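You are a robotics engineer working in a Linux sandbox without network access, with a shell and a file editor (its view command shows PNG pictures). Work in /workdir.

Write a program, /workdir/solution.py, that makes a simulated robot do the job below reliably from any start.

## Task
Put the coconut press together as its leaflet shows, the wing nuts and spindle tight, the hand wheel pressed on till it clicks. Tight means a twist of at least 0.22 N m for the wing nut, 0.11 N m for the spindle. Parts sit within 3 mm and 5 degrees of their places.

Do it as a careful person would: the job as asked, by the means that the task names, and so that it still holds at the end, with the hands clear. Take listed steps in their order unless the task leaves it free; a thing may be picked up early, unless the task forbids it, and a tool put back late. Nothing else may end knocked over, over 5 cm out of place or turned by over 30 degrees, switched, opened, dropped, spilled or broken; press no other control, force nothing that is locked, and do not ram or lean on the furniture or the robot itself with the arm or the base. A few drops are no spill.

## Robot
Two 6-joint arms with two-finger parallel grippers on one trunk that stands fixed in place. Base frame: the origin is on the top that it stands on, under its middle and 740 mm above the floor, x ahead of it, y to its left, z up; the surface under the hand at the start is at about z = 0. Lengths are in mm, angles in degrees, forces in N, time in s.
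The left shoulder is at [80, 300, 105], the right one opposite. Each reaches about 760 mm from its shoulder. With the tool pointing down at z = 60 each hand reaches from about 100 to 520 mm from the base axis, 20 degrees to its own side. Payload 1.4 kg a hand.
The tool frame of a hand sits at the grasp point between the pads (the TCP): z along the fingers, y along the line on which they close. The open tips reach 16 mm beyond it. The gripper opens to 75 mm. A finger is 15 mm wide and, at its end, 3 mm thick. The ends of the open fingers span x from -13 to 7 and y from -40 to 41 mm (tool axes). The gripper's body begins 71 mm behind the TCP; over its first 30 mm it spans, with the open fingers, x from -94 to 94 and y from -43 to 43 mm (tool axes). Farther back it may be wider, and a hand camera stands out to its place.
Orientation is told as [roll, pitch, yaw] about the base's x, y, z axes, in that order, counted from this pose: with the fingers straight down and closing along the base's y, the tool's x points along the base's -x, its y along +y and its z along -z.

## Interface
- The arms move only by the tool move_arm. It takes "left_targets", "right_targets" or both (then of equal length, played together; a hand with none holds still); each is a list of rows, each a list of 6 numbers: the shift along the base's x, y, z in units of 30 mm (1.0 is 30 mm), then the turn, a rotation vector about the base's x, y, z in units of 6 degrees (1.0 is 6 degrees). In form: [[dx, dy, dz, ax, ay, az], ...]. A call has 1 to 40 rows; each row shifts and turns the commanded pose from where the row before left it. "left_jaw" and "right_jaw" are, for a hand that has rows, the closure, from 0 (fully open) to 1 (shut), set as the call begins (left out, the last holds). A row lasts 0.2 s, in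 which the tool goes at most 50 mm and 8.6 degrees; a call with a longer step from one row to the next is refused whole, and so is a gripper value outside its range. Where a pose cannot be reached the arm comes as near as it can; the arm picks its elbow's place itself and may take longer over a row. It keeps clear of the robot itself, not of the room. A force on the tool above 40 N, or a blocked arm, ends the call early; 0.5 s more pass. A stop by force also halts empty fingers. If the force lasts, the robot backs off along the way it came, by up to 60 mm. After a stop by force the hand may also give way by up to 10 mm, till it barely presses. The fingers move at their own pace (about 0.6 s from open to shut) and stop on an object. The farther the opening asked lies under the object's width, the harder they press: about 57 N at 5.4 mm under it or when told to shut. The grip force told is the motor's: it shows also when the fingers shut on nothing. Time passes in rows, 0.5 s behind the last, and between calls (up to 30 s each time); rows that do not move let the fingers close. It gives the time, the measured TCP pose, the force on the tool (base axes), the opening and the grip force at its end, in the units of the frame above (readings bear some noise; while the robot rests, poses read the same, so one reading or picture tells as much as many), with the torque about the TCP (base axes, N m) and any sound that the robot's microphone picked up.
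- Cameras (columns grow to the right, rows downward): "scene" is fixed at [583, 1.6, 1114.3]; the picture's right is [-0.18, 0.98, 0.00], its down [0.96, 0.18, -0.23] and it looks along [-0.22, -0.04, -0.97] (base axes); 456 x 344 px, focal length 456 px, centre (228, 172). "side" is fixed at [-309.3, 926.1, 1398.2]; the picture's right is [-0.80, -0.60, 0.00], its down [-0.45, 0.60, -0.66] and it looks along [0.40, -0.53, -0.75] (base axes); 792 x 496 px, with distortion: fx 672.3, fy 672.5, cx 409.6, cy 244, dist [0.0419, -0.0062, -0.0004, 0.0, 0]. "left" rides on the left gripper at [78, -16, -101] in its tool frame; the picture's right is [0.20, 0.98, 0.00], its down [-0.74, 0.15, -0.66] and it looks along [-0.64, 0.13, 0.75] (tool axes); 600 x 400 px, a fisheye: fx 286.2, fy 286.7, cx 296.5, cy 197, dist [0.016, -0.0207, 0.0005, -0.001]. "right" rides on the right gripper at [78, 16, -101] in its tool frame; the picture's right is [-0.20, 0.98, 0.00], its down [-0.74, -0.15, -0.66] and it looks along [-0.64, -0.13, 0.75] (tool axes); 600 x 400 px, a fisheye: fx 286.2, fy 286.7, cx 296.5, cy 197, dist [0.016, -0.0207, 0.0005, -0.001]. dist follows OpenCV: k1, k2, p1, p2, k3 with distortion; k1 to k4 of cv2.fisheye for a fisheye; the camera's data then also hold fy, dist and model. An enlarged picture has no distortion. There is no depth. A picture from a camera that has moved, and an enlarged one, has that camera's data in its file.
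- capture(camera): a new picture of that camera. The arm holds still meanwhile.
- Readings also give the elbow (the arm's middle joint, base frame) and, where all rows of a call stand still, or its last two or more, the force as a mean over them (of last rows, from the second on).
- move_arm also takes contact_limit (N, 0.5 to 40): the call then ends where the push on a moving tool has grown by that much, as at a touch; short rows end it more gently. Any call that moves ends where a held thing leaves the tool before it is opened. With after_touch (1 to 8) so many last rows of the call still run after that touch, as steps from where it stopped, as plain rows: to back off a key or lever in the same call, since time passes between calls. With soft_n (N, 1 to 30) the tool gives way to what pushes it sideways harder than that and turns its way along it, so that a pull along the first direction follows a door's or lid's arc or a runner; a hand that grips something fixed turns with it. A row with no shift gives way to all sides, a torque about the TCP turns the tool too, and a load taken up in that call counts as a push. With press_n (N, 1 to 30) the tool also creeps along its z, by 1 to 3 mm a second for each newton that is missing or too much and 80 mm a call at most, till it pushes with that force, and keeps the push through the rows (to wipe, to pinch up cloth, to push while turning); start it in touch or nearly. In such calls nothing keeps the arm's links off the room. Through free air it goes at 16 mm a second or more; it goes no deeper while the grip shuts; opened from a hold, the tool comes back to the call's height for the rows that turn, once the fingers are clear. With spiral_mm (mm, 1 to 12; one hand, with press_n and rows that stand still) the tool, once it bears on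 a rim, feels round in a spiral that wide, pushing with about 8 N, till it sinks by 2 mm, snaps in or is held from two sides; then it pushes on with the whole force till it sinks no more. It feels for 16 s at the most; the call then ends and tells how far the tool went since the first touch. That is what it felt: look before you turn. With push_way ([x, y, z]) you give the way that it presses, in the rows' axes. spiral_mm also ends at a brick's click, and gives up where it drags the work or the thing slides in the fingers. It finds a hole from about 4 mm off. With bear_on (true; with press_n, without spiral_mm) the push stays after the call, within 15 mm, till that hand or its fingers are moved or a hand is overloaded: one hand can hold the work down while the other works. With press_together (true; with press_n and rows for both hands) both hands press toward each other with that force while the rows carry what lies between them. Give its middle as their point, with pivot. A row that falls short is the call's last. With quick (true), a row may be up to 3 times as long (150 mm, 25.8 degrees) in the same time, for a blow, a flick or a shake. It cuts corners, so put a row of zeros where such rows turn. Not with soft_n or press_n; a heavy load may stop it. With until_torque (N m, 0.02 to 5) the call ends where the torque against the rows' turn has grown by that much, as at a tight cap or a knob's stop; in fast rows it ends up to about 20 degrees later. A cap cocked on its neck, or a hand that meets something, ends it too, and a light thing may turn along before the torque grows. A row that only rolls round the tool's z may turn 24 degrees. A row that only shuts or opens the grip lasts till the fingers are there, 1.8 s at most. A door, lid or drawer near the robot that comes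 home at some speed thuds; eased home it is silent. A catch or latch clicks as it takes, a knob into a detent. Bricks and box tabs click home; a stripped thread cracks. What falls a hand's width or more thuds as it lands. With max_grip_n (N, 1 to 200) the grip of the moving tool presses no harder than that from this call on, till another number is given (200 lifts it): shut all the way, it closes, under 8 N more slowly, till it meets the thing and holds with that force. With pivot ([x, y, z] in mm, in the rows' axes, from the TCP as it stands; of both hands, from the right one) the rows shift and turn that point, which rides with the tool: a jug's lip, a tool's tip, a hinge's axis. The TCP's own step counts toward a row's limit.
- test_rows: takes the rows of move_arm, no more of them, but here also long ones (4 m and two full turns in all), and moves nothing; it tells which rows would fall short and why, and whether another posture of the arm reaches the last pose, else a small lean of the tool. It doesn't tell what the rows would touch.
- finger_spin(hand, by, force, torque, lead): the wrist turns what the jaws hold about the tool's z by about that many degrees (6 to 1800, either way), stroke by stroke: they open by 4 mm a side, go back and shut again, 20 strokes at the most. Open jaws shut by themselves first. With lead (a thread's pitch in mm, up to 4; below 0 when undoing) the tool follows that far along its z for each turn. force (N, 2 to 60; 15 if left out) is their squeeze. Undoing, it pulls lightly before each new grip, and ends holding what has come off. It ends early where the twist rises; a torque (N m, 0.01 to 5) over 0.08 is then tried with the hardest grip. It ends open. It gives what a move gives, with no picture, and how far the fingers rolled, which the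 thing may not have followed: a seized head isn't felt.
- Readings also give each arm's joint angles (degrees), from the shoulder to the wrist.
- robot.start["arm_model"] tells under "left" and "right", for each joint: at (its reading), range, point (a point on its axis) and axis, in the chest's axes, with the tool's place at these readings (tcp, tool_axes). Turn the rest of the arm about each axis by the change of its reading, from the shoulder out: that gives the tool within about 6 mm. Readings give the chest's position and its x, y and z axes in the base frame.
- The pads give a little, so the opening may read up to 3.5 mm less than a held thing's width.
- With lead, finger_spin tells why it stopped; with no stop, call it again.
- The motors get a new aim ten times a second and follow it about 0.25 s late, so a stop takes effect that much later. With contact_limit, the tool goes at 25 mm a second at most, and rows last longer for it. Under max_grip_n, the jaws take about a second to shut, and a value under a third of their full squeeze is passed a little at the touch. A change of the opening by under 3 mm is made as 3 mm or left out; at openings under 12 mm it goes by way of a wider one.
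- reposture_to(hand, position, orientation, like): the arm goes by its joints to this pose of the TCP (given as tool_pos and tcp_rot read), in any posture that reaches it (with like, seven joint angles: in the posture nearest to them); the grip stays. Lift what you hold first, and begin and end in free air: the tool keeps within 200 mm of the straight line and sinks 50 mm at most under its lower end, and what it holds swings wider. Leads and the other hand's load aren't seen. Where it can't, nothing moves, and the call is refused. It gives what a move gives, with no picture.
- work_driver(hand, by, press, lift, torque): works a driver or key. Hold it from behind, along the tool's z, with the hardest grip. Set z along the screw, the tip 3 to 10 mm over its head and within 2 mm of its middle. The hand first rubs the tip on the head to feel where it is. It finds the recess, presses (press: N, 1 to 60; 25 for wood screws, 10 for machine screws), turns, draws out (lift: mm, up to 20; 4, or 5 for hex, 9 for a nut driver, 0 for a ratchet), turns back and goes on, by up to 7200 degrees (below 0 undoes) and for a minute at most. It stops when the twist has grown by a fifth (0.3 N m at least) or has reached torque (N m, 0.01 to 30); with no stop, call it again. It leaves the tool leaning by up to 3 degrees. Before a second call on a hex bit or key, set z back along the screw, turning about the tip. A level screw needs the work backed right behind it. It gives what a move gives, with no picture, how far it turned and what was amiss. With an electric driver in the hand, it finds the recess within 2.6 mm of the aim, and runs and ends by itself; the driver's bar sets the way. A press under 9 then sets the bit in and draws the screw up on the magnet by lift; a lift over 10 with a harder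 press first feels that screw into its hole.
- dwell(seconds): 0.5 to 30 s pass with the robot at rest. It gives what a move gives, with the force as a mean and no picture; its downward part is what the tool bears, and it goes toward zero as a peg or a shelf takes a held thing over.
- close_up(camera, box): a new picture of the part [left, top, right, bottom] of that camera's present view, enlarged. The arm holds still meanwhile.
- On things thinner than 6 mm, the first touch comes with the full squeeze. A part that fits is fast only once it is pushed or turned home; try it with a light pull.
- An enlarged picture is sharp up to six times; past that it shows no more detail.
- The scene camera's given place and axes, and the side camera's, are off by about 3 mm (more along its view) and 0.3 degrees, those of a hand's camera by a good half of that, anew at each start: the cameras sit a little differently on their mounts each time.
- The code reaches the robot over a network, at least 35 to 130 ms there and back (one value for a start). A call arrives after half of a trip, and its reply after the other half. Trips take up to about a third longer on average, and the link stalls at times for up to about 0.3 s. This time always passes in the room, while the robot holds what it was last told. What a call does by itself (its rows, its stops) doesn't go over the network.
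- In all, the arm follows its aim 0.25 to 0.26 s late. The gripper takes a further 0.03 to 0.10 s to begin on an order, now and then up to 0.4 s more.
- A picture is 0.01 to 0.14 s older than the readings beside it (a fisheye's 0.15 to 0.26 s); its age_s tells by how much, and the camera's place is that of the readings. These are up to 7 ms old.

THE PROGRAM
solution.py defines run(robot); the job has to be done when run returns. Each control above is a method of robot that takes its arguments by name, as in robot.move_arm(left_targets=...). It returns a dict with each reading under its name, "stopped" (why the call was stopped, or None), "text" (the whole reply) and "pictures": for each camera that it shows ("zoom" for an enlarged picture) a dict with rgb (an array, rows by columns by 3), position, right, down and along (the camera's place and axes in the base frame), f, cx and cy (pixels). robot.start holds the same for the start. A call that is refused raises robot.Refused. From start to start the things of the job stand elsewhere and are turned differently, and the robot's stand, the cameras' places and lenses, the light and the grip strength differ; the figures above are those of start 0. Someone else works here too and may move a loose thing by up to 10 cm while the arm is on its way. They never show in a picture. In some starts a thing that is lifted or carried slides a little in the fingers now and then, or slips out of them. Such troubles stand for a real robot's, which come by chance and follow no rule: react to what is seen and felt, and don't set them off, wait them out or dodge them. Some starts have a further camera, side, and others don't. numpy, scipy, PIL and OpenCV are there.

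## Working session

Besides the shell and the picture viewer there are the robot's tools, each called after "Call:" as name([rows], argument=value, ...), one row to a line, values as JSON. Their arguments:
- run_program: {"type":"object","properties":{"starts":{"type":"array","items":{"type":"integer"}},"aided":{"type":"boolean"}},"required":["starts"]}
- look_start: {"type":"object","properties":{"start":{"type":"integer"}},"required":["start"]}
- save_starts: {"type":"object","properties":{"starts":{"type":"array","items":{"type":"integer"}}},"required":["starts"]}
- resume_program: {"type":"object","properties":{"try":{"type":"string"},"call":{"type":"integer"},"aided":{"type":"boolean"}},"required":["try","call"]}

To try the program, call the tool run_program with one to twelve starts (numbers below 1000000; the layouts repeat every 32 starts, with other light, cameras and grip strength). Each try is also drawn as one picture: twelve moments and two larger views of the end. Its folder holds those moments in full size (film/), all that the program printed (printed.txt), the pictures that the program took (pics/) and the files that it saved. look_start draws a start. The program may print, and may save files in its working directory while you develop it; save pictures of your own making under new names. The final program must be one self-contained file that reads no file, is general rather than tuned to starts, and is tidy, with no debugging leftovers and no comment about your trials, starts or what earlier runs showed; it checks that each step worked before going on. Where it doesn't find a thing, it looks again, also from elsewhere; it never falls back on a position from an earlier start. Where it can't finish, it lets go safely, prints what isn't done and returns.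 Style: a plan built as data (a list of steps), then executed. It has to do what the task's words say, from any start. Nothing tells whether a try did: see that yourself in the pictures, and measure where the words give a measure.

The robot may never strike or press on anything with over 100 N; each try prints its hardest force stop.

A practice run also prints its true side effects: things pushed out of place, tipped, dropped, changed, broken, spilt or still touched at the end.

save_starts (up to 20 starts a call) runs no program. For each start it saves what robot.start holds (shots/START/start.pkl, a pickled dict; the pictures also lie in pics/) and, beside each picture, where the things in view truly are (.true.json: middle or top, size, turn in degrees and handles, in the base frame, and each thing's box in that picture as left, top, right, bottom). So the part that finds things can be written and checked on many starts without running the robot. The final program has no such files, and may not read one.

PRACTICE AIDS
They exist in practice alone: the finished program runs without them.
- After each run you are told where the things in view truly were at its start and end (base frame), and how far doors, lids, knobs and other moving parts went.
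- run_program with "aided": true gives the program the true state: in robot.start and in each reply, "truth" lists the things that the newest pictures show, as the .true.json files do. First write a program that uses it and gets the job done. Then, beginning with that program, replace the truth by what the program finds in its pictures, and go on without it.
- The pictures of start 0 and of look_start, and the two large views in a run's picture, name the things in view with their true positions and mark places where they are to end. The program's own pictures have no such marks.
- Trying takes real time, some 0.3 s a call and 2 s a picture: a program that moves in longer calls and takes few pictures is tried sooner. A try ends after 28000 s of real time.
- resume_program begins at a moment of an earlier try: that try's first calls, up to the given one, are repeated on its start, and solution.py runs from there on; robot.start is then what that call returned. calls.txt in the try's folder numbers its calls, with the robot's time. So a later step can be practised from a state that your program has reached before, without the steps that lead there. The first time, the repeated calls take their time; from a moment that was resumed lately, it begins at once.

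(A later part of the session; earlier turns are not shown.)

```bash
cd /workdir; cat src/85_skills.py src/90_main.py
```

```text
# ---------------------------------------------------------------- picking and placing

class Step:
    """A part and its seat, a frame on a support (None: the table); free: its turn about the vertical is free.

    gates: the heights above the seat at which the part has to pass something closely;
    slack: how exactly it has to be aimed there; leeway: how far it may be set toward the middle of the stand;
    finish: the Worker's method that ends the step; beside: other parts that show where the seat is;
    thread: its pitch, its turns and the twist that is tight.
    """

    def __init__(self, part, support, seat, gates, slack, leeway=0.0, free=True, finish="set_down", beside=(),
                 thread=(0, 0, 0)):
        self.part, self.support, self.offset, self.gates = part, support, seat, gates
        self.slack, self.leeway, self.free, self.finish, self.beside = slack, leeway, free, finish, beside
        self.pitch, self.turns, self.torque = thread

    def tolerance(self, thing):
        lean = np.clip(100 / thing.shape.radius, 1, 2)
        turn = 8 if self.free else np.degrees(self.slack / thing.shape.radius) + 0.2
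        return np.array([self.slack, self.slack, 2.5, lean, lean, turn])


Choice = collections.namedtuple("Choice", "merit arm grip width opening way")


class Planner(Scout):
    """Chooses arm and grip for a step."""

    def seat(self, step):
        if not step.support:
            return step.offset
        seat = self.world[step.support].pose() @ step.offset
        inward = (self.world["stand"].pose() - seat)[:3, 3] * [1, 1, 0]
        return shifted(seat, unit(inward) * min(np.linalg.norm(inward), step.leeway))

    def unbar(self):
        for arm in self.arms:
            arm.barred.clear()

    def table_merits(self, arm, thing, poses, which=slice(None)):
        """Merits of grips on a thing that lies at each of the poses: (pose, grip, like turn of the part)."""
        grips = grips_of(thing)
        tools = poses[:, None, None] @ alike(thing.kind) @ grips.frames[which, None]
        room = Room(self.world, arm, (thing,), [(thing.shape, poses[0])] if len(poses) == 1 else [], True)
        merits, level = np.full(tools.shape[:3], -1.0), np.abs(tools[..., 2, 1]) < 0.14
        gaps = np.broadcast_to(grips.openings[which, None], merits.shape)
        merits[level] = room.merits(tools[level], gaps[level], (0, 15, 30))
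        return merits

    def seat_merits(self, arm, step):
        """Merits of each grip (rows) for each way (columns) in which the part may be turned at its seat."""
        thing, seat, top = self.world[step.part], self.seat(step), max(step.gates)
        grips, ways = grips_of(thing), turns(15) if step.free else alike(thing.kind)
        room = Room(self.world, arm, (thing,), [] if step.free else [(thing.shape, seat)], True)
        lifts = (top - 5, top + 22) if step.pitch else (0, top / 2 + 6, top + 22)
        merits = room.merits(seat @ ways @ grips.frames[:, None], grips.openings[:, None], lifts)
        merits[~grips.firm] = -1
        if step.pitch:
            merits = np.min([np.roll(merits, k, 1) for k in range(4)], axis=0)
        return merits, ways

    def best(self, arm, thing, pick, place, ways, which=slice(None)):
        """The best choice from the merits of picking (grip, like turn) and of placing (grip, way)."""
        grips, a, b = grips_of(thing), pick.max(1), place.max(1)
        merit = np.where(np.minimum(a, b) > 0, np.minimum(a, b) + 0.2 * (a + b) - grips.costs[which] + 1.5, 0)
        g = merit.argmax()
        like = alike(thing.kind)[pick[g].argmax()]
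        return Choice(merit[g], arm, like @ grips.frames[which][g], grips.widths[which][g], grips.openings[which][g],
                      ways[place[g].argmax()] @ inv(like))

    def choose(self, step):
        thing = self.world[step.part]
        return max((self.best(arm, thing, self.table_merits(arm, thing, thing.pose()[None])[0],
                              *self.seat_merits(arm, step)) for arm in self.arms), key=lambda choice: choice.merit)

    def free_places(self, thing, count):
        """Poses at random in which the thing would lie on bare table, well clear of all else."""
        world, rest = self.world, thing.kind.rests[0]
        cells = AREA[(ndimage.distance_transform_edt(world.top) * CELL > 45) & (world.bare > 0)]
        cells = cells[np.min([np.linalg.norm(cells - arm.base[:2], axis=1) for arm in self.arms], axis=0) < 470]
        cells = cells[self.random.integers(len(cells), size=40 * count)]
        poses = frame(np.c_[cells, np.zeros(len(cells))], spin(2, self.random.uniform(0, 360, len(cells)))) @ rest
        skin = thing.shape.skin[::len(thing.shape.skin) // 60 + 1]
        balls = placed(poses, np.c_[skin, np.zeros(len(skin))])
        bare = ndimage.map_coordinates(world.bare, np.moveaxis(balls[..., :2] - AREA[0, 0], -1, 0) / CELL, order=0)
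        clear = Room(world, self.arms[0], (thing,)).apart(balls[..., :3].reshape(-1, 3)).reshape(len(poses), -1)
        poses = poses[(clear.min(1) > 22) & bare.all(1)][:count]
        if not len(poses):
            raise Trouble("no free place on the table")
        return poses

    def onward(self, step, poses):
        """For each pose on the table, the merit of the best grip that takes the part from there to its seat."""
        thing, best = self.world[step.part], np.zeros(len(poses))
        for arm in self.arms:
            place = self.seat_merits(arm, step)[0]
            which = leading(thing, place)
            merits = np.minimum(self.table_merits(arm, thing, poses, which).max(2), place[which].max(1))
            best = np.maximum(best, (merits - 0.5 * grips_of(thing).costs[which]).max(1, initial=0))
        return best

    def relay(self, step):
        """The choice that best takes the part to a better place on the table, and the step to that place."""
        thing, found = self.world[step.part], []
        poses = self.free_places(thing, 250)
        onward = self.onward(step, poses)
        order = np.argsort(-onward)[:60]
        for arm in self.arms:
            pick = self.table_merits(arm, thing, thing.pose()[None])[0]
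            which = leading(thing, pick)
            for k, place in zip(order, self.table_merits(arm, thing, poses[order], which)) if which else ():
                choice = self.best(arm, thing, pick[which], place, alike(thing.kind), which)
                merit = choice.merit and max(choice.merit + onward[k] - 1.3, (choice.merit + onward[k]) / 20)
                found.append((choice._replace(merit=merit), poses[k]))
        choice, pose = max(found, key=lambda entry: entry[0].merit, default=(Choice(0, *[None] * 5), None))
        return choice, Step(step.part, None, pose, (0,), 4, free=False)


def leading(thing, merits):
    """The numbers of the best few grips."""
    return [g for g in np.argsort(grips_of(thing).costs - merits.max(1) + 9 * (merits.max(1) <= 0))[:10]
            if merits[g].max() > 0]


class Worker(Planner):
    IN_HAND = [3, 1, 3, 3, 5, 3]

    def hover(self, thing, tool):
        """The lift of the tool at which its fingertips are well above the thing."""
        return apply(thing.pose(), thing.shape.corners)[:, 2].max() - tool[2, 3] + 42

    def pick(self, thing, choice):
        world, arm = self.world, choice.arm
        tool = lambda lift: shifted(thing.pose() @ choice.grip, lift * Z)
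        high, arm.opening = self.hover(thing, tool(0)), choice.opening
        arm.barred.append(tool(0))
        self.go_over(arm, tool(0), high)
        missing, lay = self.missing(), thing.local
        world.orient(arm)
        if self.missing() != missing or not (world.look_at if thing.parent else world.confirm)(arm.camera, thing) \
                or thing.local is not lay:
            raise Trouble(f"things are not as they were at the {thing.name}")
        if not (Room(world, arm, (thing,)).spare(joints_for(tool(0), arm.base), arm.opening) > 0.4
                and arm.reaches(arm.line(tool(-1)))):
            raise Trouble(f"the hand cannot get to the {thing.name} this way")
        arm.glide(arm.line(tool(high - 20)), pace=10)
        if world.look_at(arm.camera, thing) == 0:
            raise Trouble(f"the {thing.name} is not where it was")
        arm.settle(tool(high - 20), PAD, [3, 3, 6, 3, 3, 3], 3)
        arm.glide(arm.line(tool(0)), pace=10)
        world.look_at(arm.camera, thing)
        if arm.settle(tool(0), PAD, [1.6, 1.6, 1.4, 2.5, 2.5, 3], 4)[1] > 2.2:
            raise Trouble(f"the fingers do not get round the {thing.name}")
        arm.jaws(0, rows=7, max_grip_n=grips_of(thing).force)
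        trace("gripped", thing.name, arm.gap, arm.squeeze)
        if not choice.width - 4.5 < arm.gap < choice.width + 4:
            raise Trouble(f"the fingers did not get the {thing.name}")
        arm.held, arm.width = thing, arm.gap
        arm.drag.carry(min(thing.shape.radius / 350, 0.2))
        thing.hang_on(arm, [0.8, 1.2, 0.8, 1.5, 1.5, 1.5], self.IN_HAND)
        self.rise(arm, 35)
        self.check_hold(arm)
        arm.barred.pop()

    def check_hold(self, arm):
        thing = arm.held
        self.world.belief.loosen(thing.name, [0.1, 0.05, 0.1, 0.1, 0.2, 0.1])
        if not self.world.look_at(arm.camera, thing):
            raise Trouble(f"the {thing.name} is not in the hand as it was")
        trace("hold", thing.name, arm.gap, arm.squeeze, self.world.belief[thing.name])

    def measure(self, arm, step):
        """Look at the held part and at its seat with every camera that can see them."""
        world, thing = self.world, arm.held
        self.check_hold(arm)
        if step.support:
            around = [world[name] for name in (step.support, *step.beside)]
            points = np.vstack([apply(T, thing.shape.corners * [1.25, 1.25, 1]) for T in (thing.pose(), self.seat(step))])
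            world.look(arm.camera, around, points)
            for camera in world.fixed:
                world.look(camera, [*around, thing], points)
            trace("relative", thing.name, (inv(self.seat(step)) @ thing.pose())[:3, 3], lean_of(thing.pose()), "sd", np.sqrt(np.diag(thing.seen_from(world[step.support])[1])))

    def height(self, step):
        return self.world[step.part].pose()[2, 3] - self.seat(step)[2, 3]

    def misfit(self, step):
        """How far the part is from its seat, or from its thread, in multiples of what will do."""
        thing = self.world[step.part]
        T = inv(self.seat(step)) @ thing.pose()
        turn = 0 if step.free else wrap(yaw_of(T), 360 / thing.kind.fold)
        return max(np.hypot(*T[:2, 3]) / 2.2, (T[2, 3] - step.turns * step.pitch) / 2.4, -T[2, 3] / 4,
                   lean_of(T) / 4, abs(turn) / 4)

    def clicked(self):
        return any(sound in arm.heard for arm in self.arms for sound in ("snap", "click"))

    def seated(self, step):
        return self.clicked() if step.finish == "press_on" else self.misfit(step) < 1

    def align(self, arm, step, tool, gate, fine=1.0):
        """Hold the part just over a gate, exactly in line with its seat."""
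        thing = arm.held
        arm.glide(arm.line(tool(gate + 4)), pace=8, free=gate == step.gates[0])
        for _ in range(3):
            self.measure(arm, step)
            foot = (inv(arm.pose()) @ thing.pose())[:3, 3]
            if not arm.settle(tool(gate + 4), foot, fine * step.tolerance(thing))[0]:
                break

    def bring(self, arm, step, way):
        """Carry the held part over its seat; gives the tool's frame for each height of the part above it."""
        thing = arm.held
        tool = lambda lift: shifted(self.seat(step) @ way @ inv(thing.pose()) @ arm.pose(), lift * Z)
        over = tool(step.gates[0])
        self.go(arm, shifted(over, min(22, arm.headroom(over)) * Z))
        self.world.orient(arm)
        self.measure(arm, step)
        self.align(arm, step, tool, step.gates[0])
        return tool

    def lower(self, arm, step, tool):
        """Lower the held part through its gates."""
        thing = arm.held
        for gate in step.gates:
            for attempt in range(5):
                if attempt or gate != step.gates[0]:
                    self.align(arm, step, tool, gate)
                arm.glide(arm.line(tool(max(gate - 7 - 2 * attempt, -3))), pace=5, free=False)
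                self.check_hold(arm)
                trace("gate", gate, self.height(step), arm.force, (inv(self.seat(step)) @ thing.pose())[:2, 3])
                if self.height(step) < gate - 3:
                    break
            else:
                raise Trouble(f"the {thing.name} does not go in")

    def set_down(self, arm, step, tool):
        thing, world = arm.held, self.world
        if step.support:
            self.lower(arm, step, tool)
        goal = 0.0
        for _ in range(20):
            goal = max(self.height(step) - 12, -2.5) if goal > -2.5 else goal - self.height(step)
            arm.glide(arm.line(tool(goal)), pace=5, free=False, still=2)
            trace("down", goal, self.height(step), arm.force, (inv(self.seat(step)) @ thing.pose())[:2, 3])
            if self.height(step) > goal + 8 or (goal <= -2.5 and self.height(step) < 1.2):
                break
        self.measure(arm, step)
        if self.height(step) > 5:
            raise Trouble(f"the {thing.name} does not go down")
        if step.support and np.linalg.norm((thing.pose() - self.seat(step))[:2, 3]) > 1:
            self.align(arm, step, tool, -3, 0.7)
        self.release(arm, world["stand"] if step.support else None)
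        seen = [world.look_at(camera, thing, [world[step.support]] if step.support else [])
                for camera in (arm.camera, *world.fixed)]
        trace("placed", thing.name, seen, (inv(self.seat(step)) @ thing.pose())[:3, 3], lean_of(thing.pose()), "in stand", (inv(world["stand"].pose()) @ thing.pose())[:3, 3])
        if not any(seen):
            raise Trouble(f"the {thing.name} is not where it was put")

    def release(self, arm, parent):
        arm.held.hang_on(parent, [0.7, 0.7, 0.7, 0.7, 0.7, 1], [2, 2, 2, 2, 2, 2])
        arm.held = None
        self.let_go(arm)

    def let_go(self, arm):
        arm.jaws(arm.opening, rows=3)
        arm.drag.carry(0)
        self.rise(arm, 20)

    def carry_out(self, step, choice):
        trace("choose", step.part, step.support, choice.arm.name, choice.merit, choice.width, lean_of(DOWN @ choice.grip[:3, :3]), self.seat(step)[:3, 3])
        self.clear_for(choice.arm)
        self.pick(self.world[step.part], choice)
        getattr(self, step.finish)(choice.arm, step, self.bring(choice.arm, step, choice.way))

    def take_to_seat(self, step):
        """Take the part to its seat, by way of a better place on the table where no good grip does it at once."""
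        choice = self.choose(step)
        for count in range(3):
            if choice.merit > (0 if count else 1.6):
                break
            first, relay = self.relay(step)
            if first.merit <= (choice.merit and choice.merit + 0.25):
                break
            self.carry_out(relay, first)
            choice = self.choose(step)
        if choice.merit <= 0:
            self.unbar()
            raise Trouble(f"no grip takes the {step.part} to its seat")
        self.carry_out(step, choice)

    def lay_down(self, arm, step):
        """Put the held part on a free place on the table."""
        thing = arm.held
        poses, ways = self.free_places(thing, 150), alike(thing.kind)
        tools = poses[:, None] @ ways @ inv(thing.pose()) @ arm.pose()
        merits = Room(self.world, arm, alone=True).merits(tools, arm.opening, (0, 15, 30))
        worth = np.where(merits > 0, merits + self.onward(step, poses)[:, None] - np.abs(tools[..., 2, 1]), -9)
        k, way = np.unravel_index(worth.argmax(), worth.shape)
        aside = Step(step.part, None, poses[k], (0,), 4, free=False)
        self.rise(arm, 10)
        self.set_down(arm, aside, self.bring(arm, aside, ways[way]))

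    def suppose_seated(self, step, yaw=0.0):
        self.world[step.part].put(step.offset @ flat(0, 0, yaw, step.turns * step.pitch), [1] * 6,
                                  self.world[step.support], [3, 3, 4, 4, 4, 30 if step.free else 5])

    def unload(self, arm, step):
        """Be rid of the held part: let go of it at its seat or lay it down, if it is still in the hand."""
        world, thing = self.world, arm.held
        arm.jaws(None)
        if arm.gap < 1.5 or (arm.gap < arm.width - 4 and arm.squeeze < 3):
            arm.held, T = None, inv(self.seat(step)) @ thing.pose()
            if np.hypot(*T[:2, 3]) < 40:
                self.suppose_seated(step, yaw_of(T))
            else:
                world.lose(thing)
            return self.let_go(arm)
        thing.play = 2.5 * np.array(self.IN_HAND)
        world.look_at(arm.camera, thing)
        if self.seated(step) or self.misfit(step) < 1:
            self.release(arm, world["stand"])
        else:
            self.lay_down(arm, step)

    def recover(self, step):
        """After trouble: get the hands empty and clear, and see where the part is."""
        thing = self.world[step.part]
        for arm in self.arms:
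            if arm.held:
                self.unload(arm, step)
            elif Room(self.world, arm).clearance(arm.joints()) < 12:
                self.let_go(arm)
        if thing.known and thing.parent:
            self.recheck(thing)
        if thing.known and thing.parent and self.height(step) < -5:
            self.world.lose(thing)
        thing.sure = False
# ---------------------------------------------------------------- the job

PLAN = [
    Step("beaker", "stand", flat(0, RING_Y, z=PLATE), (44, 6), 0.7),
    Step("pan", "stand", flat(0, 0, z=DECK), (12,), 0.8, free=False),
    Step("sieve", "pan", flat(0, 0, z=4.2), (8,), 0.8),
    Step("bag", "sieve", flat(0, 0, z=4.7), (16,), 0.7, 0.3, beside=("pan",)),
    Step("cylinder", "pan", flat(0, 0, z=4.1), (70, 9), 0.8, 0.5, beside=("bag",)),
    Step("piston", "cylinder", flat(0, 0, z=51), (37,), 0.7, 0.6),
    Step("crossbar", "stand", flat(0, 0, z=SHOULDER), (26,), 0.6, free=False),
    Step("first nut", "stand", flat(POST_X, 0, z=SHOULDER + 12), (14,), 0.5, finish="screw", thread=(1.5, 6, 0.22)),
    Step("second nut", "stand", flat(-POST_X, 0, z=SHOULDER + 12), (14,), 0.5, finish="screw", thread=(1.5, 6, 0.22)),
    Step("spindle", "crossbar", flat(0, 0, z=0.6), (21.5,), 0.6, finish="screw", thread=(5, 4, 0.11)),
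    Step("wheel", "spindle", flat(0, 0, z=63.7), (11,), 0.6, finish="press_on"),
]


class Job(Fitter):
    ATTEMPTS = 7

    def get_ready(self):
        for _ in range(3):
            try:
                self.begin()
                return True
            except MISHAPS as trouble:
                print(f"looking round: {trouble}")
                trace("TROUBLE", "begin", trouble, where=True)
        return False

    def attempt(self, step):
        thing = self.world[step.part]
        self.take_stock()
        if not thing.known:
            self.search()
        if not thing.known:
            self.suppose_seated(step)
            raise Trouble(f"the {thing.name} is not on the table")
        self.check_turn(thing)
        if not self.seated(step):
            self.take_to_seat(step)
            self.check_turn(thing)
            if not self.seated(step):
                raise Trouble(f"the {thing.name} does not sit right")
        if step.pitch:
            self.tighten(step)

    def do(self, step):
        """Carry out a step, trying again after trouble; true if it is done."""
        for arm in self.arms:
            arm.heard = ""
        for count in range(self.ATTEMPTS):
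            try:
                if count:
                    self.recover(step)
                self.attempt(step)
                return True
            except MISHAPS as trouble:
                print(f"{step.part}: {trouble}")
                trace("TROUBLE", step.part, trouble, where=True)
        return False

    def stand_down(self, step):
        """Leave the hands empty and clear of the work."""
        for arm in self.arms:
            actions = [lambda: arm.held and self.unload(arm, step)] * 2
            for action in (*actions, lambda: arm.held or self.let_go(arm), lambda: self.park(arm)):
                try:
                    action()
                except MISHAPS as trouble:
                    print(f"{arm.name} arm: {trouble}")


def run(robot):
    job, left = Job(robot), list(PLAN)
    if job.get_ready():
        while left and job.do(left[0]):
            left.pop(0)
    job.stand_down((left or PLAN)[0])
    print("Not done: " + ", ".join(step.part for step in left) if left else "The press is put together.")
```

```bash
cd /workdir; cat src/50_arm.py src/87_thread.py
```

```text
# ---------------------------------------------------------------- the arms

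LINKS, BEND, TCP = np.array([264.0, 252.25, 73.98]), 13.755, np.array([44.0, 0.0, 166.33])
LOW, HIGH = np.array([-145, -88, 25, -88, -88, -118.0]), np.array([145, 118, 175, 88, 88, 118.0])
OPENING, DOWN = 75.0, np.diag([-1.0, 1, -1])
REST = np.array([0, -45, 135, -25, 0, 0.0])
PARKED = {"left": REST + [45, 0, 0, 0, 0, 0], "right": REST}


def chain(q, base, links=LINKS):
    """Tool frames, wrist frames and the places of shoulder, elbow and wrist hinge, for joint angles q.

    The joints are: turn of the arm, shoulder, elbow, wrist pitch, wrist side, roll.
    """
    swing = spin(2, q[..., 0])
    pitch = [q[..., 1], q[..., 1] + q[..., 2] - BEND, q[..., 1] + q[..., 2] + q[..., 3]]
    points = [base + 20 * swing[..., 0]]
    for angle, length in zip(pitch, links):
        R = swing @ spin(1, angle)
        points.append(points[-1] + length * R[..., 2])
    tool = R @ spin(0, q[..., 4]) @ spin(2, q[..., 5])
    return frame(points[3] + tool @ TCP, tool), frame(points[3], R), points[:3]


def joints_for(T, base):
    """Joint angles for tool frames; NaN where they are out of reach."""
    W = T[..., :3, 3] - T[..., :3, :3] @ TCP - base
    swing = np.degrees(np.arctan2(W[..., 1], W[..., 0]))
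    M = spin(2, -swing) @ T[..., :3, :3]
    pitch = (np.arctan2(M[..., 0, 2], M[..., 2, 2]) + np.pi / 2) % (2 * np.pi) - np.pi / 2
    r = np.hypot(W[..., 0], W[..., 1]) - 20 - LINKS[2] * np.sin(pitch)
    z = W[..., 2] - LINKS[2] * np.cos(pitch)
    with np.errstate(invalid="ignore"):
        bend = np.arccos((r * r + z * z - LINKS[0] ** 2 - LINKS[1] ** 2) / (2 * LINKS[0] * LINKS[1]))
    lean = np.arctan2(r, z) - np.arctan2(LINKS[1] * np.sin(bend), LINKS[0] + LINKS[1] * np.cos(bend))
    lean, bend, pitch = np.degrees([lean, bend, pitch])
    return np.stack([swing, lean, bend + BEND, pitch - lean - bend - BEND,
                     np.degrees(np.arcsin(-M[..., 1, 2].clip(-1, 1))),
                     np.degrees(np.arctan2(M[..., 1, 0], M[..., 1, 1]))], -1)


class Drag:
    """How far the motors' aims have to lead the joints, for friction and for the load in the hand.

    The state holds corrections to the width and to the middle of each joint's dead band,
    the offset of the robot's own commanded pose from the aim, and the load in kg.
    """
    BAND, BAND_PER_TORQUE = np.array([0.46, 0.5, 0.47, 1.05, 1.01, 0.8]), np.array([0, 0.15, 0.14, 0.26, 0.29, 0])
    DROOP, STIFFNESS = np.array([0, 0.02, 0.04, 0.06, 0, 0]), np.array([100, 100, 90, 8, 8, 8.0])
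    DRIFT = np.repeat([0.005, 0.03, 0.12, 0.02, 0], [6, 6, 3, 3, 1])

    def __init__(self, arm):
        self.arm, self.x = arm, np.zeros(19)
        self.P = np.diag(np.repeat([0.12, 0.12, 0.6, 0.15, 0], [6, 6, 3, 3, 1]) ** 2)

    def model(self, q, way):
        """The usual lead of joints that turn that way at q, and how it depends on the state."""
        torques, J = self.arm.weight_torques(*q), self.arm.levers(q)[1]
        usual = way * (self.BAND + self.BAND_PER_TORQUE * np.abs(torques)) - self.DROOP * torques
        return usual, np.c_[np.diag(way), np.eye(6), inv(np.vstack([np.radians(J[:3]), J[3:]])), self.give(q, 9.81 * Z)]

    def give(self, q, force, point=np.zeros(3)):
        """The further lead at which a point of the tool exerts a force."""
        T, J = self.arm.levers(q)
        return np.degrees(J.T @ np.r_[force, np.cross(T[:3, :3] @ point, force)] / 1000 / self.STIFFNESS)

    def lead(self, q, way):
        usual, H = self.model(q, way * np.ones(6))
        return usual + H @ self.x

    def band(self, q, share=1.0):
        return self.lead(q, -share), self.lead(q, share)

    def reset(self, at, value, sigma):
        self.x[at], self.P[at], self.P[:, at] = value, 0, 0
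        self.P[at, at] = np.square(sigma)

    def carry(self, load):
        self.reset(18, load, load)

    def learn(self, q, way, lead):
        """Take in the lead with which the joints that were turned have come to rest in free air."""
        self.P += np.diag(self.DRIFT ** 2)
        H, miss = self.model(q, way)[1][way != 0], (lead - self.lead(q, way))[way != 0]
        surprise = miss @ np.linalg.solve(H @ self.P @ H.T + 0.23 ** 2 * np.eye(len(miss)), miss)
        trace("drag", surprise, miss, self.arm.force) if surprise > 25 else None
        if surprise > 45 and np.linalg.norm(self.arm.force) < 10:      # the robot has bent the path round itself
            self.P[12:18, 12:18] += np.diag(np.repeat([7, 2.5], 3) ** 2)
        spread = H @ self.P @ H.T
        noise = np.maximum(0.23 ** 2, miss ** 2 / 5 - np.diag(spread))
        gain = self.P @ H.T @ inv(spread + np.diag(noise))
        self.x, self.P = self.x + gain @ miss, self.P - gain @ H @ self.P
        aim = joints_for(nudge(chain(self.arm.aim, self.arm.base)[0], -self.x[12:18]), self.arm.base)
        if not np.isnan(aim).any():
            self.arm.aim, self.x[12:18] = aim, 0


class Arm:
    """One arm: where its tool truly is, and moves that allow for the friction in its soft joints."""
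    ERRORS = np.r_[1, 1.5, 1.5, 2.5, 2.5, 2.5,                 # zero points of the joints
                   0.02, 0.08, 0.08, 0.4, 0.4, 0.2,            # sag per N m
                   0.06, 0.03, 0.03, 0.05, 0.06, 0.06,         # backlash
                   4, 3, 2, 0.3, 0.5, 0.01,                    # place of the base
                   1.2, 1.2, 0.8]                              # link lengths
    BACKLASH = np.array([0.13, 0.02, 0.01, 0.05, 0.14, 0.1])
    WANDER = np.array([0.6, 0.6, 0.6, 0.13, 0.13, 0.13])
    JERK = np.array([0.07, 0.2, 0.25, 0.15, 0.13, 0.13])       # scatter of a small step

    def __init__(self, robot, name, belief):
        self.robot, self.name, self.belief = robot, name, belief
        axes = robot.start["arm_model"][name]["point"]
        self.base = np.array(robot.start["chest position"]) + [axes[0][0], axes[0][1], axes[1][2]]
        self.keys = [name + " joints", name + " wander"]
        belief.restart(self.keys[0], self.ERRORS)
        belief.restart(self.keys[1], self.WANDER)
        self.slack, self.q, self.other, self.calibrated = np.zeros(6), None, None, False
        self.held, self.width, self.opening, self.heard = None, 0.0, OPENING, ""
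        self.barred = []                                               # tool poses that did not work
        self.read(robot.start)
        self.aim, self.drag = self.q.copy(), Drag(self)
        self.camera = Thing(belief, name).put(inv(self.told) @ View(robot.start["pictures"][name]).pose,
                                              [1.8, 1.8, 1.8, 0.22, 0.22, 0.22], self)
        eye, along = self.camera.local[:3, 3], self.camera.local[:3, 2]
        self.camera_balls = np.vstack([row_of_balls((-15, 0, -120), eye - 15 * along, 8, 7),
                                       [(*(eye - 10 * along), 20)]])

    def read(self, reply):
        get = lambda key: reply[f"{self.name}_{key}"]
        roll, pitch, yaw = get("tcp_rot")
        self.told = frame(get("tool_pos"), spin(2, yaw) @ spin(1, pitch) @ spin(0, roll) @ DOWN)
        self.gap, self.squeeze = get("finger_gap"), get("grip_force")
        self.force = np.array(reply.get(self.name + "_mean force", get("force")))
        self.torque, self.reply = np.array(get("ft_torque")), reply
        self.heard += str(reply.get("heard", ""))
        self.passed(joints_for(self.told, self.base))

    def passed(self, q):
        if self.q is not None:
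            self.slack = (self.slack + (q - self.q) / 0.2).clip(-1, 1)
            keep = np.exp(-(np.abs(q - self.q) @ [6, 6, 5, 4, 3, 1.5]) / 200)
            self.belief.loosen(self.keys[1], self.WANDER * np.sqrt(1 - keep ** 2), keep)
        self.q = q

    def levers(self, q):
        """Tool frame, and its motion per radian of each joint (6 x 6; mm and radians)."""
        T, wrist, (shoulder, elbow, hinge) = chain(q, self.base)
        axes = np.array([Z, wrist[:3, 1], wrist[:3, 1], wrist[:3, 1], wrist[:3, 0], T[:3, 2]])
        pivots = np.array([self.base, shoulder, elbow, hinge, wrist[:3, 3], wrist[:3, 3]])
        return T, np.vstack([np.cross(axes, T[:3, 3] - pivots).T, axes.T])

    @functools.lru_cache(8)
    def weight_torques(self, *q):
        T, J = self.levers(np.array(q))
        down = np.array([0, 0, -0.00981])
        torques = J.T @ np.r_[down, np.cross(T[:3, :3] @ [-35, 0, -110], down)]
        upper, fore = np.sin(np.radians([q[1], q[1] + q[2] - BEND]))
        return torques + [0, 1.67 * fore + 4.5 * upper, 1.67 * fore, 0, 0, 0]

    def pose(self, q=None):
        """Where the tool truly is when the motors read q."""
        q, e = self.q if q is None else q, self.belief[self.keys[0]]
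        bent = q + e[:6] + e[6:12] * self.weight_torques(*q) - (self.BACKLASH + e[12:18]) * self.slack
        T = chain(bent, np.zeros(3), LINKS + e[24:])[0]
        return nudge(frame(self.base + e[18:21], rot(e[21:24])) @ T, self.belief[self.keys[1]])

    def readings_for(self, T):
        """The motor readings at which the tool truly is at T."""
        q = joints_for(T, self.base)
        for _ in range(4):
            if np.isnan(q).any():
                raise Trouble("out of reach")
            q = joints_for(nudge(chain(q, self.base)[0], between(self.pose(q), T)), self.base)
        if np.isnan(q).any():
            raise Trouble("out of reach")
        return q

    @property
    def bias(self):
        """True joint angles less the readings."""
        return self.belief[self.keys[0]][:6]

    def joints(self):
        """The true joint angles."""
        q = joints_for(self.pose(), self.base)
        return self.q + self.bias if np.isnan(q).any() else q

    def ease(self, q):
        """How far true joint angles stay from their limits, in degrees (NaN counts as far beyond)."""
        wrist = chain(q, self.base)[1][..., :2, 3] - self.base[:2]
        room = np.minimum(q - self.bias - LOW, HIGH - q + self.bias).min(-1)
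        return np.nan_to_num(np.minimum(room, (np.linalg.norm(wrist, axis=-1) - 90) / 4), nan=-99)

    def headroom(self, tool):
        """How far the tool can go straight up from a frame."""
        lifts = np.arange(5, 125, 5)
        return 5.0 * np.argmin(np.r_[self.ease(joints_for(shifted(tool, np.outer(lifts, Z)), self.base)) > 1, False])

    def balls(self, q, gap):
        """The bulk of the arm for true joint angles q (one set or many); the last two are at the shoulder."""
        tool, wrist, (shoulder, elbow, hinge) = chain(q, self.base)
        links = [np.concatenate([a + (b - a) * t, np.full(a.shape[:-1] + (1,), 46)], -1)
                 for a, b in ((elbow, hinge), (shoulder, elbow)) for t in (1, 0.8, 0.6, 0.4, 0.2)]
        return np.concatenate([placed(tool, np.vstack([hand_balls(gap), self.camera_balls])),
                               placed(wrist, WRIST_BALLS), np.stack(links, -2)], -2)

    def bulk(self):
        """The bulk of the arm as it stands."""
        return self.balls(self.joints(), self.gap)

    def rows(self, aims):
        rows = []
        for last, aim in zip([self.aim, *aims], aims):
            for count in itertools.count(1):
                poses = chain(np.linspace(last, aim, count + 1), self.base)[0]
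                steps = np.array([between(a, b) for a, b in zip(poses, poses[1:])])
                if (np.linalg.norm(steps.reshape(-1, 2, 3), axis=2) < [48, 8.4]).all():
                    break
            rows += (steps / [30, 30, 30, 6, 6, 6]).tolist()
        return rows

    def reaches(self, path):
        """Will the robot let the arm go through these readings, and on by the lead at their end?"""
        lead = self.drag.lead(path[-1], np.sign(path[-1] - self.q))
        rows = self.rows([*path, path[-1] + lead])[:40]
        return "short" not in self.robot.test_rows(**{self.name + "_targets": rows})["text"]

    def send(self, aims, gap=None, **options):
        """Play the motors' aims, one for each row; false if the robot stopped the move."""
        aims = np.clip(aims, LOW + 0.3, HIGH - 0.3)
        rows = self.rows(aims)
        if gap is not None:
            options[self.name + "_jaw"] = float(np.clip(1 - gap / OPENING, 0, 1))
        for start in range(0, len(rows), 40):
            try:
                self.read(self.robot.move_arm(**{self.name + "_targets": rows[start:start + 40]}, **options))
            except self.robot.Refused as refusal:
                raise Trouble(f"the robot refused a move: {refusal}")
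            if self.reply["stopped"]:
                trace("stopped", self.reply["stopped"])
                for arm in (self, self.other):
                    arm.halted(self.reply)
                return False
            if "out of reach" in self.reply["text"]:
                self.halted(self.reply)
                raise Trouble(f"the {self.name} arm fell short")
        self.aim = aims[-1]
        return True

    def halted(self, reply):
        """After a stop the robot aims both arms at where they stand."""
        self.drag.reset(np.arange(12, 18), 0, np.repeat([3, 0.8] if reply is self.reply else [0.6, 0.15], 3))
        self.read(reply)
        self.aim = self.q.copy()

    def follow(self, path, pace=36, wait=0, still=1, free=True, **options):
        """Move through the readings in path at pace (mm a row), each aim leading its joint by the friction.

        A move through free air also shows how large that lead has to be.
        """
        path = np.vstack([self.q, path])
        run = np.r_[0, np.cumsum(np.abs(np.diff(path, axis=0) * [7, 7, 6, 5, 5, 5]).max(1))]
        left, marks = 0.0, []
        while left < run[-1] - 0.5 or not marks:
            marks.insert(0, run[-1] - left)
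            left += min(pace, 2.5 + 0.9 * left, 6 + 0.8 * (run[-1] - left))
        aims, last, turned_at, way = [], self.q, self.q, np.zeros(6)
        offset = (self.aim - self.q).clip(*self.drag.band(self.q, 1.2))
        for point in np.array([np.interp(marks, run, path[:, j]) for j in range(6)]).T:
            moving = np.abs(point - last) > 0.04
            now = np.where(moving, np.sign(point - last), way)
            turned_at, last, way = np.where(now != way, last, turned_at), np.where(moving, point, last), now
            offset = np.where(moving, self.drag.lead(point, way), offset)
            aims.append(last + offset)
        self.passed(turned_at)
        done = self.send([self.aim] * wait + aims + aims[-1:] * still, **options)
        if done and free:
            self.drag.learn(self.q, way * (np.abs(last - turned_at) > 0.25), self.aim - self.q)
        return done

    def correction(self, goal, point, tolerance):
        """The joint step that best takes the tool to goal, judged at a point of the tool; and how far off it is.

        Each joint that moves adds a jerk of its own, so only those move that do more good than harm.
        """
        T, J = self.levers(self.q)
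        lever, now = T[:3, :3] @ point, self.pose()
        J = np.vstack([np.radians(J[:3] + np.cross(J[3:].T, lever).T), J[3:]]) / tolerance[:, None]
        miss = np.r_[apply(goal, point) - apply(now, point), between(now, goal)[3:]] / tolerance
        choices = []
        for moved in itertools.product((0, 1), repeat=6):
            A = J * moved
            step = np.linalg.solve(A.T @ A + 0.02 * np.eye(6), A.T @ miss)
            jerk = self.JERK * np.where(step * (self.aim - self.q) > 0, 1, 1.4)
            choices.append((((miss - A @ step) ** 2).sum() + ((A * jerk) ** 2).sum() * 0.7, *step))
        return np.array(min(choices)[1:]), np.abs(miss).max()

    def settle(self, goal, point, tolerance, tries=6):
        """Correct the tool's pose in free air; gives the number of steps, and the miss in multiples of tolerance."""
        for count in range(tries + 1):
            step, off = self.correction(goal, point, np.array(tolerance))
            if off < 1 or not step.any() or count == tries:
                trace("settle", count, np.r_[apply(goal, point) - apply(self.pose(), point), between(self.pose(), goal)[3:]])
                return count, off
            self.glide(self.q + step, pace=10)

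    def glide(self, path, **options):
        if not self.follow(path, **options):
            raise Trouble("the arm was stopped: " + self.reply["stopped"])

    def line(self, goal, spacing=15):
        """Readings along the straight way from here to goal."""
        start, way = self.pose(), between(self.pose(), goal)
        count = int(max(np.linalg.norm(way[:3]) / spacing, np.linalg.norm(way[3:]) / 10)) + 1
        return [self.readings_for(nudge(start, way * (k + 1) / count)) for k in range(count)]

    def push(self, q, force, point):
        """Press down with a point of the tool that rests at the readings q; false if the robot stopped the move.

        Where the soft wrist cannot give that much, the push slants away from it.
        """
        T, _, (_, _, hinge) = chain(q, self.base)
        away = unit((apply(T, point) - hinge) * [1, 1, 0])
        for slant in np.arange(0, 0.4, 0.02):
            aim = q + self.drag.lead(q, 0) + self.drag.give(q, force * (slant * away - Z), point)
            if aim[3] < min(HIGH[3], q[3] + 20):
                break
        return self.send([*np.linspace(self.aim, aim, 4)[1:], aim, aim])

    def jaws(self, gap, rows=2, **options):
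        """Set the fingers, with the arm at ease."""
        return self.send([self.q + (self.aim - self.q).clip(*self.drag.band(self.q, 0.7))] * rows, gap, **options)
# ---------------------------------------------------------------- threads and the push fit

TURNING = {"nut": Grips(200, (0, 44, 8, jaw_frames(across(90), range(20, 71, 5), 6))),
           "spindle": Grips(200, (0, 27.6, 9, jaw_frames(across(90), range(20, 76, 5), about=57)))}

Swing = collections.namedtuple("Swing", "merit arm grip first middle last")


class Fitter(Worker):
    """Turns parts home in strokes about the vertical, with the hand leaning as far as its reach asks."""

    def swing_for(self, arm, step):
        """The best range of headings, clockwise from the first, through which the hand can go round the part."""
        thing, grips = self.world[step.part], TURNING[step.part.split()[-1]]
        tools = frame(self.seat(step)[:3, 3]) @ turns(5) @ grips.frames[:, None]
        room = Room(self.world, arm, (thing,), alone=True)
        merits = least = room.merits(tools, grips.openings[0], (0, max(self.height(step), 0)))
        swings = []
        for count in range(1, 23):
            least = np.minimum(least, np.roll(merits, count, 1))
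            worth = (least > 0) * (np.minimum(least, 0.6) + 0.1 * least + count / 15 - grips.costs[:, None] / 2)
            g, k = np.unravel_index(worth.argmax(), worth.shape)
            swings.append(Swing(worth[g, k], arm, grips.frames[g], *5 * (k - count * np.array([0, 0.5, 1]))))
        return max(swings[13:], key=lambda swing: swing.merit)

    def heading(self, swing):
        return swing.middle + wrap(yaw_of(swing.arm.pose() @ inv(swing.grip)) - swing.middle)

    def round_part(self, step, swing, heading, lift=0.0):
        """The tool's frame about the part, at a heading."""
        return flat(*self.seat(step)[:2, 3], heading, self.world[step.part].pose()[2, 3] + lift) @ swing.grip

    def arc(self, step, swing, to, sink=0.0):
        """Readings for the way round the part to a heading, going down by sink."""
        start = self.heading(swing)
        shares = np.linspace(0, 1, int(abs(to - start) / 10) + 2)[1:]
        return [swing.arm.readings_for(self.round_part(step, swing, start + share * (to - start), -share * sink))
                for share in shares]

    def hold_heading(self, step, swing):
        """The first heading at which the jaws meet a wing nut squarely: on its hub, or on the tips of its wings."""
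        thing, headings = self.world[step.part], swing.first - np.arange(0, 90, 2.0)
        off = np.abs(wrap(headings - yaw_of(thing.pose()), 180))
        return headings[np.argmax((off < 16) | (off > 81))] if thing.kind.fold else swing.first

    def take_thread(self, arm, step, tool):
        """Set the held part on its thread, turn it under a light push, and pull; true if it stays."""
        axis, rest = frame(self.seat(step)[:3, 3]), step.turns * step.pitch
        hold = inv(axis) @ tool(0)
        turned_by = lambda turn, height: arm.readings_for(axis @ flat(0, 0, -turn, height) @ hold)
        arm.glide(arm.line(tool(rest - 7)), pace=5, free=False)
        arm.follow([turned_by(turn, rest - 7) for turn in range(0, 46, 5)], pace=15, free=False, until_torque=0.5)
        self.measure(arm, step)
        low = self.height(step)
        arm.follow([turned_by(45, height) for height in (rest, rest + 9)], pace=5, free=False, still=2)
        self.measure(arm, step)
        trace("thread", low, self.height(step), arm.force, (inv(self.seat(step)) @ arm.held.pose())[:2, 3])
        if self.height(step) > min(low + 4, rest + 4.5):
            return False
        arm.follow([turned_by(45, rest - 1)], pace=5, free=False)
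        return True

    def screw(self, arm, step, tool):
        thing = arm.held
        for attempt in range(4):
            if self.take_thread(arm, step, tool):
                break
            self.align(arm, step, tool, step.gates[-1])
        else:
            raise Trouble(f"the {thing.name} does not take its thread")
        self.release(arm, self.world[step.support])
        yaw = yaw_of(inv(self.seat(step)) @ thing.pose())
        thing.put(step.offset @ flat(0, 0, yaw, (step.turns - 0.1) * step.pitch), [0.2, 0.2, 0.5, 0.2, 0.2, 5],
                  self.world[step.support], [0, 0, 2, 0, 0, 20])

    def encircle(self, step, swing):
        """Bring the open jaws round the part to where a stroke begins."""
        arm, thing = swing.arm, self.world[step.part]
        arm.glide(self.arc(step, swing, self.hold_heading(step, swing)), pace=46, still=0)
        if not self.world.look_at(arm.camera, thing, [self.world[step.support]]):
            raise Trouble(f"the {thing.name} is not on its thread")
        arm.settle(self.round_part(step, swing, self.hold_heading(step, swing)), PAD, [2.5, 2.5, 3, 4, 4, 8], 3)

    def twist(self, arm, step):
        """The torque about the part's axis against a clockwise turn, with the joints' friction in it."""
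        return arm.torque[2] + np.cross(arm.pose()[:3, 3] - self.seat(step)[:3, 3], arm.force)[2] / 1000

    def stroke(self, step, swing, gently):
        """Take the part, turn it clockwise and let go; true if the twist rose. Gently: step by step, until tight."""
        arm, thing, enough = swing.arm, self.world[step.part], 0.2 + 1.8 * step.torque
        self.encircle(step, swing)
        start, end = self.heading(swing), swing.last
        if gently:
            arm.jaws(0, rows=1, max_grip_n=200)
            for heading in np.arange(start - 3, max(end, start - 60), -3):
                arm.follow([arm.readings_for(self.round_part(step, swing, heading))], pace=15, free=False, still=2)
                trace("twist", heading, self.heading(swing), self.twist(arm, step), arm.gap, arm.force, arm.torque)
                if self.twist(arm, step) > enough:
                    break
            risen = self.twist(arm, step) > enough
        else:
            path = self.arc(step, swing, end, (start - end) / 360 * step.pitch)
            risen = not arm.follow(path, pace=40, wait=2, still=0, free=False, gap=0, max_grip_n=200,
                                   until_torque=step.torque + 0.2) or self.twist(arm, step) > enough - 0.1
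        turn = self.heading(swing) - start
        trace("stroke", thing.name, self.height(step), yaw_of(thing.pose()), start, turn, arm.gap, arm.force, self.twist(arm, step), risen)
        thing.local = nudge(thing.local, np.r_[0, 0, turn / 360 * step.pitch, 0, 0, turn])
        self.world.belief.loosen(thing.name, [0.02, 0.02, 0.08 * step.pitch, 0.02, 0.02, 15 if risen else 5])
        arm.jaws(arm.opening, rows=1)
        return risen

    def tighten(self, step):
        thing = self.world[step.part]
        swing = max((self.swing_for(arm, step) for arm in self.arms), key=lambda swing: swing.merit)
        arm = swing.arm
        arm.opening = TURNING[step.part.split()[-1]].openings[0]
        trace("swing", arm.name, swing.merit, lean_of(DOWN @ swing.grip[:3, :3]), swing.first, swing.last)
        if swing.merit <= 0:
            self.unbar()
            raise Trouble(f"no hand can turn the {thing.name}")
        self.clear_for(arm)
        tool = self.round_part(step, swing, swing.middle)
        arm.barred.append(shifted(tool, -self.height(step) * Z))
        self.go_over(arm, tool, self.hover(thing, tool) - 15)
        self.world.orient(arm)
        self.world.look_at(arm.camera, thing, [self.world[step.support]])
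        arm.glide(arm.line(self.round_part(step, swing, swing.middle)), pace=10)
        risen = tight = False
        for _ in range(int((self.height(step) / step.pitch + 1.5) * 8)):
            gently, risen = risen, self.stroke(step, swing, risen)
            tight = gently and risen
            if tight:
                break
        arm.glide(self.arc(step, swing, swing.middle), pace=46)
        self.world.look_at(arm.camera, thing, [self.world[step.support]])
        self.rise(arm, 20)
        if not tight or self.height(step) > 2.5:
            raise Trouble(f"the {thing.name} does not get tight")
        self.unbar()
        self.world["crossbar"].play[:] = thing.play[:] = 0

    def press_on(self, arm, step, tool):
        """Push the held part down harder and harder until it clicks, turning a little in the way that tightens."""
        thing = arm.held
        self.lower(arm, step, tool)
        arm.glide(arm.line(tool(0)), pace=4, free=False, still=2)
        self.measure(arm, step)
        rest = shifted(thing.pose(), -self.height(step) * Z)
        hold = inv(thing.pose()) @ arm.pose()
        for count, force in enumerate(range(8, 66, 4)):
            q = arm.readings_for(rest @ flat(0, 0, -0.6 * min(count, 6)) @ hold)
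            pushed = arm.push(q, force, inv(hold)[:3, 3])
            trace("push", force, self.height(step), arm.force, arm.torque, arm.aim - arm.q, arm.q - q, arm.heard)
            if self.clicked() or not pushed or np.linalg.norm(arm.force) > 34:
                break
        arm.push(q, 0, inv(hold)[:3, 3])
        trace("eased", self.height(step), arm.force, arm.torque, arm.q - q)
        self.release(arm, self.world[step.support])
```

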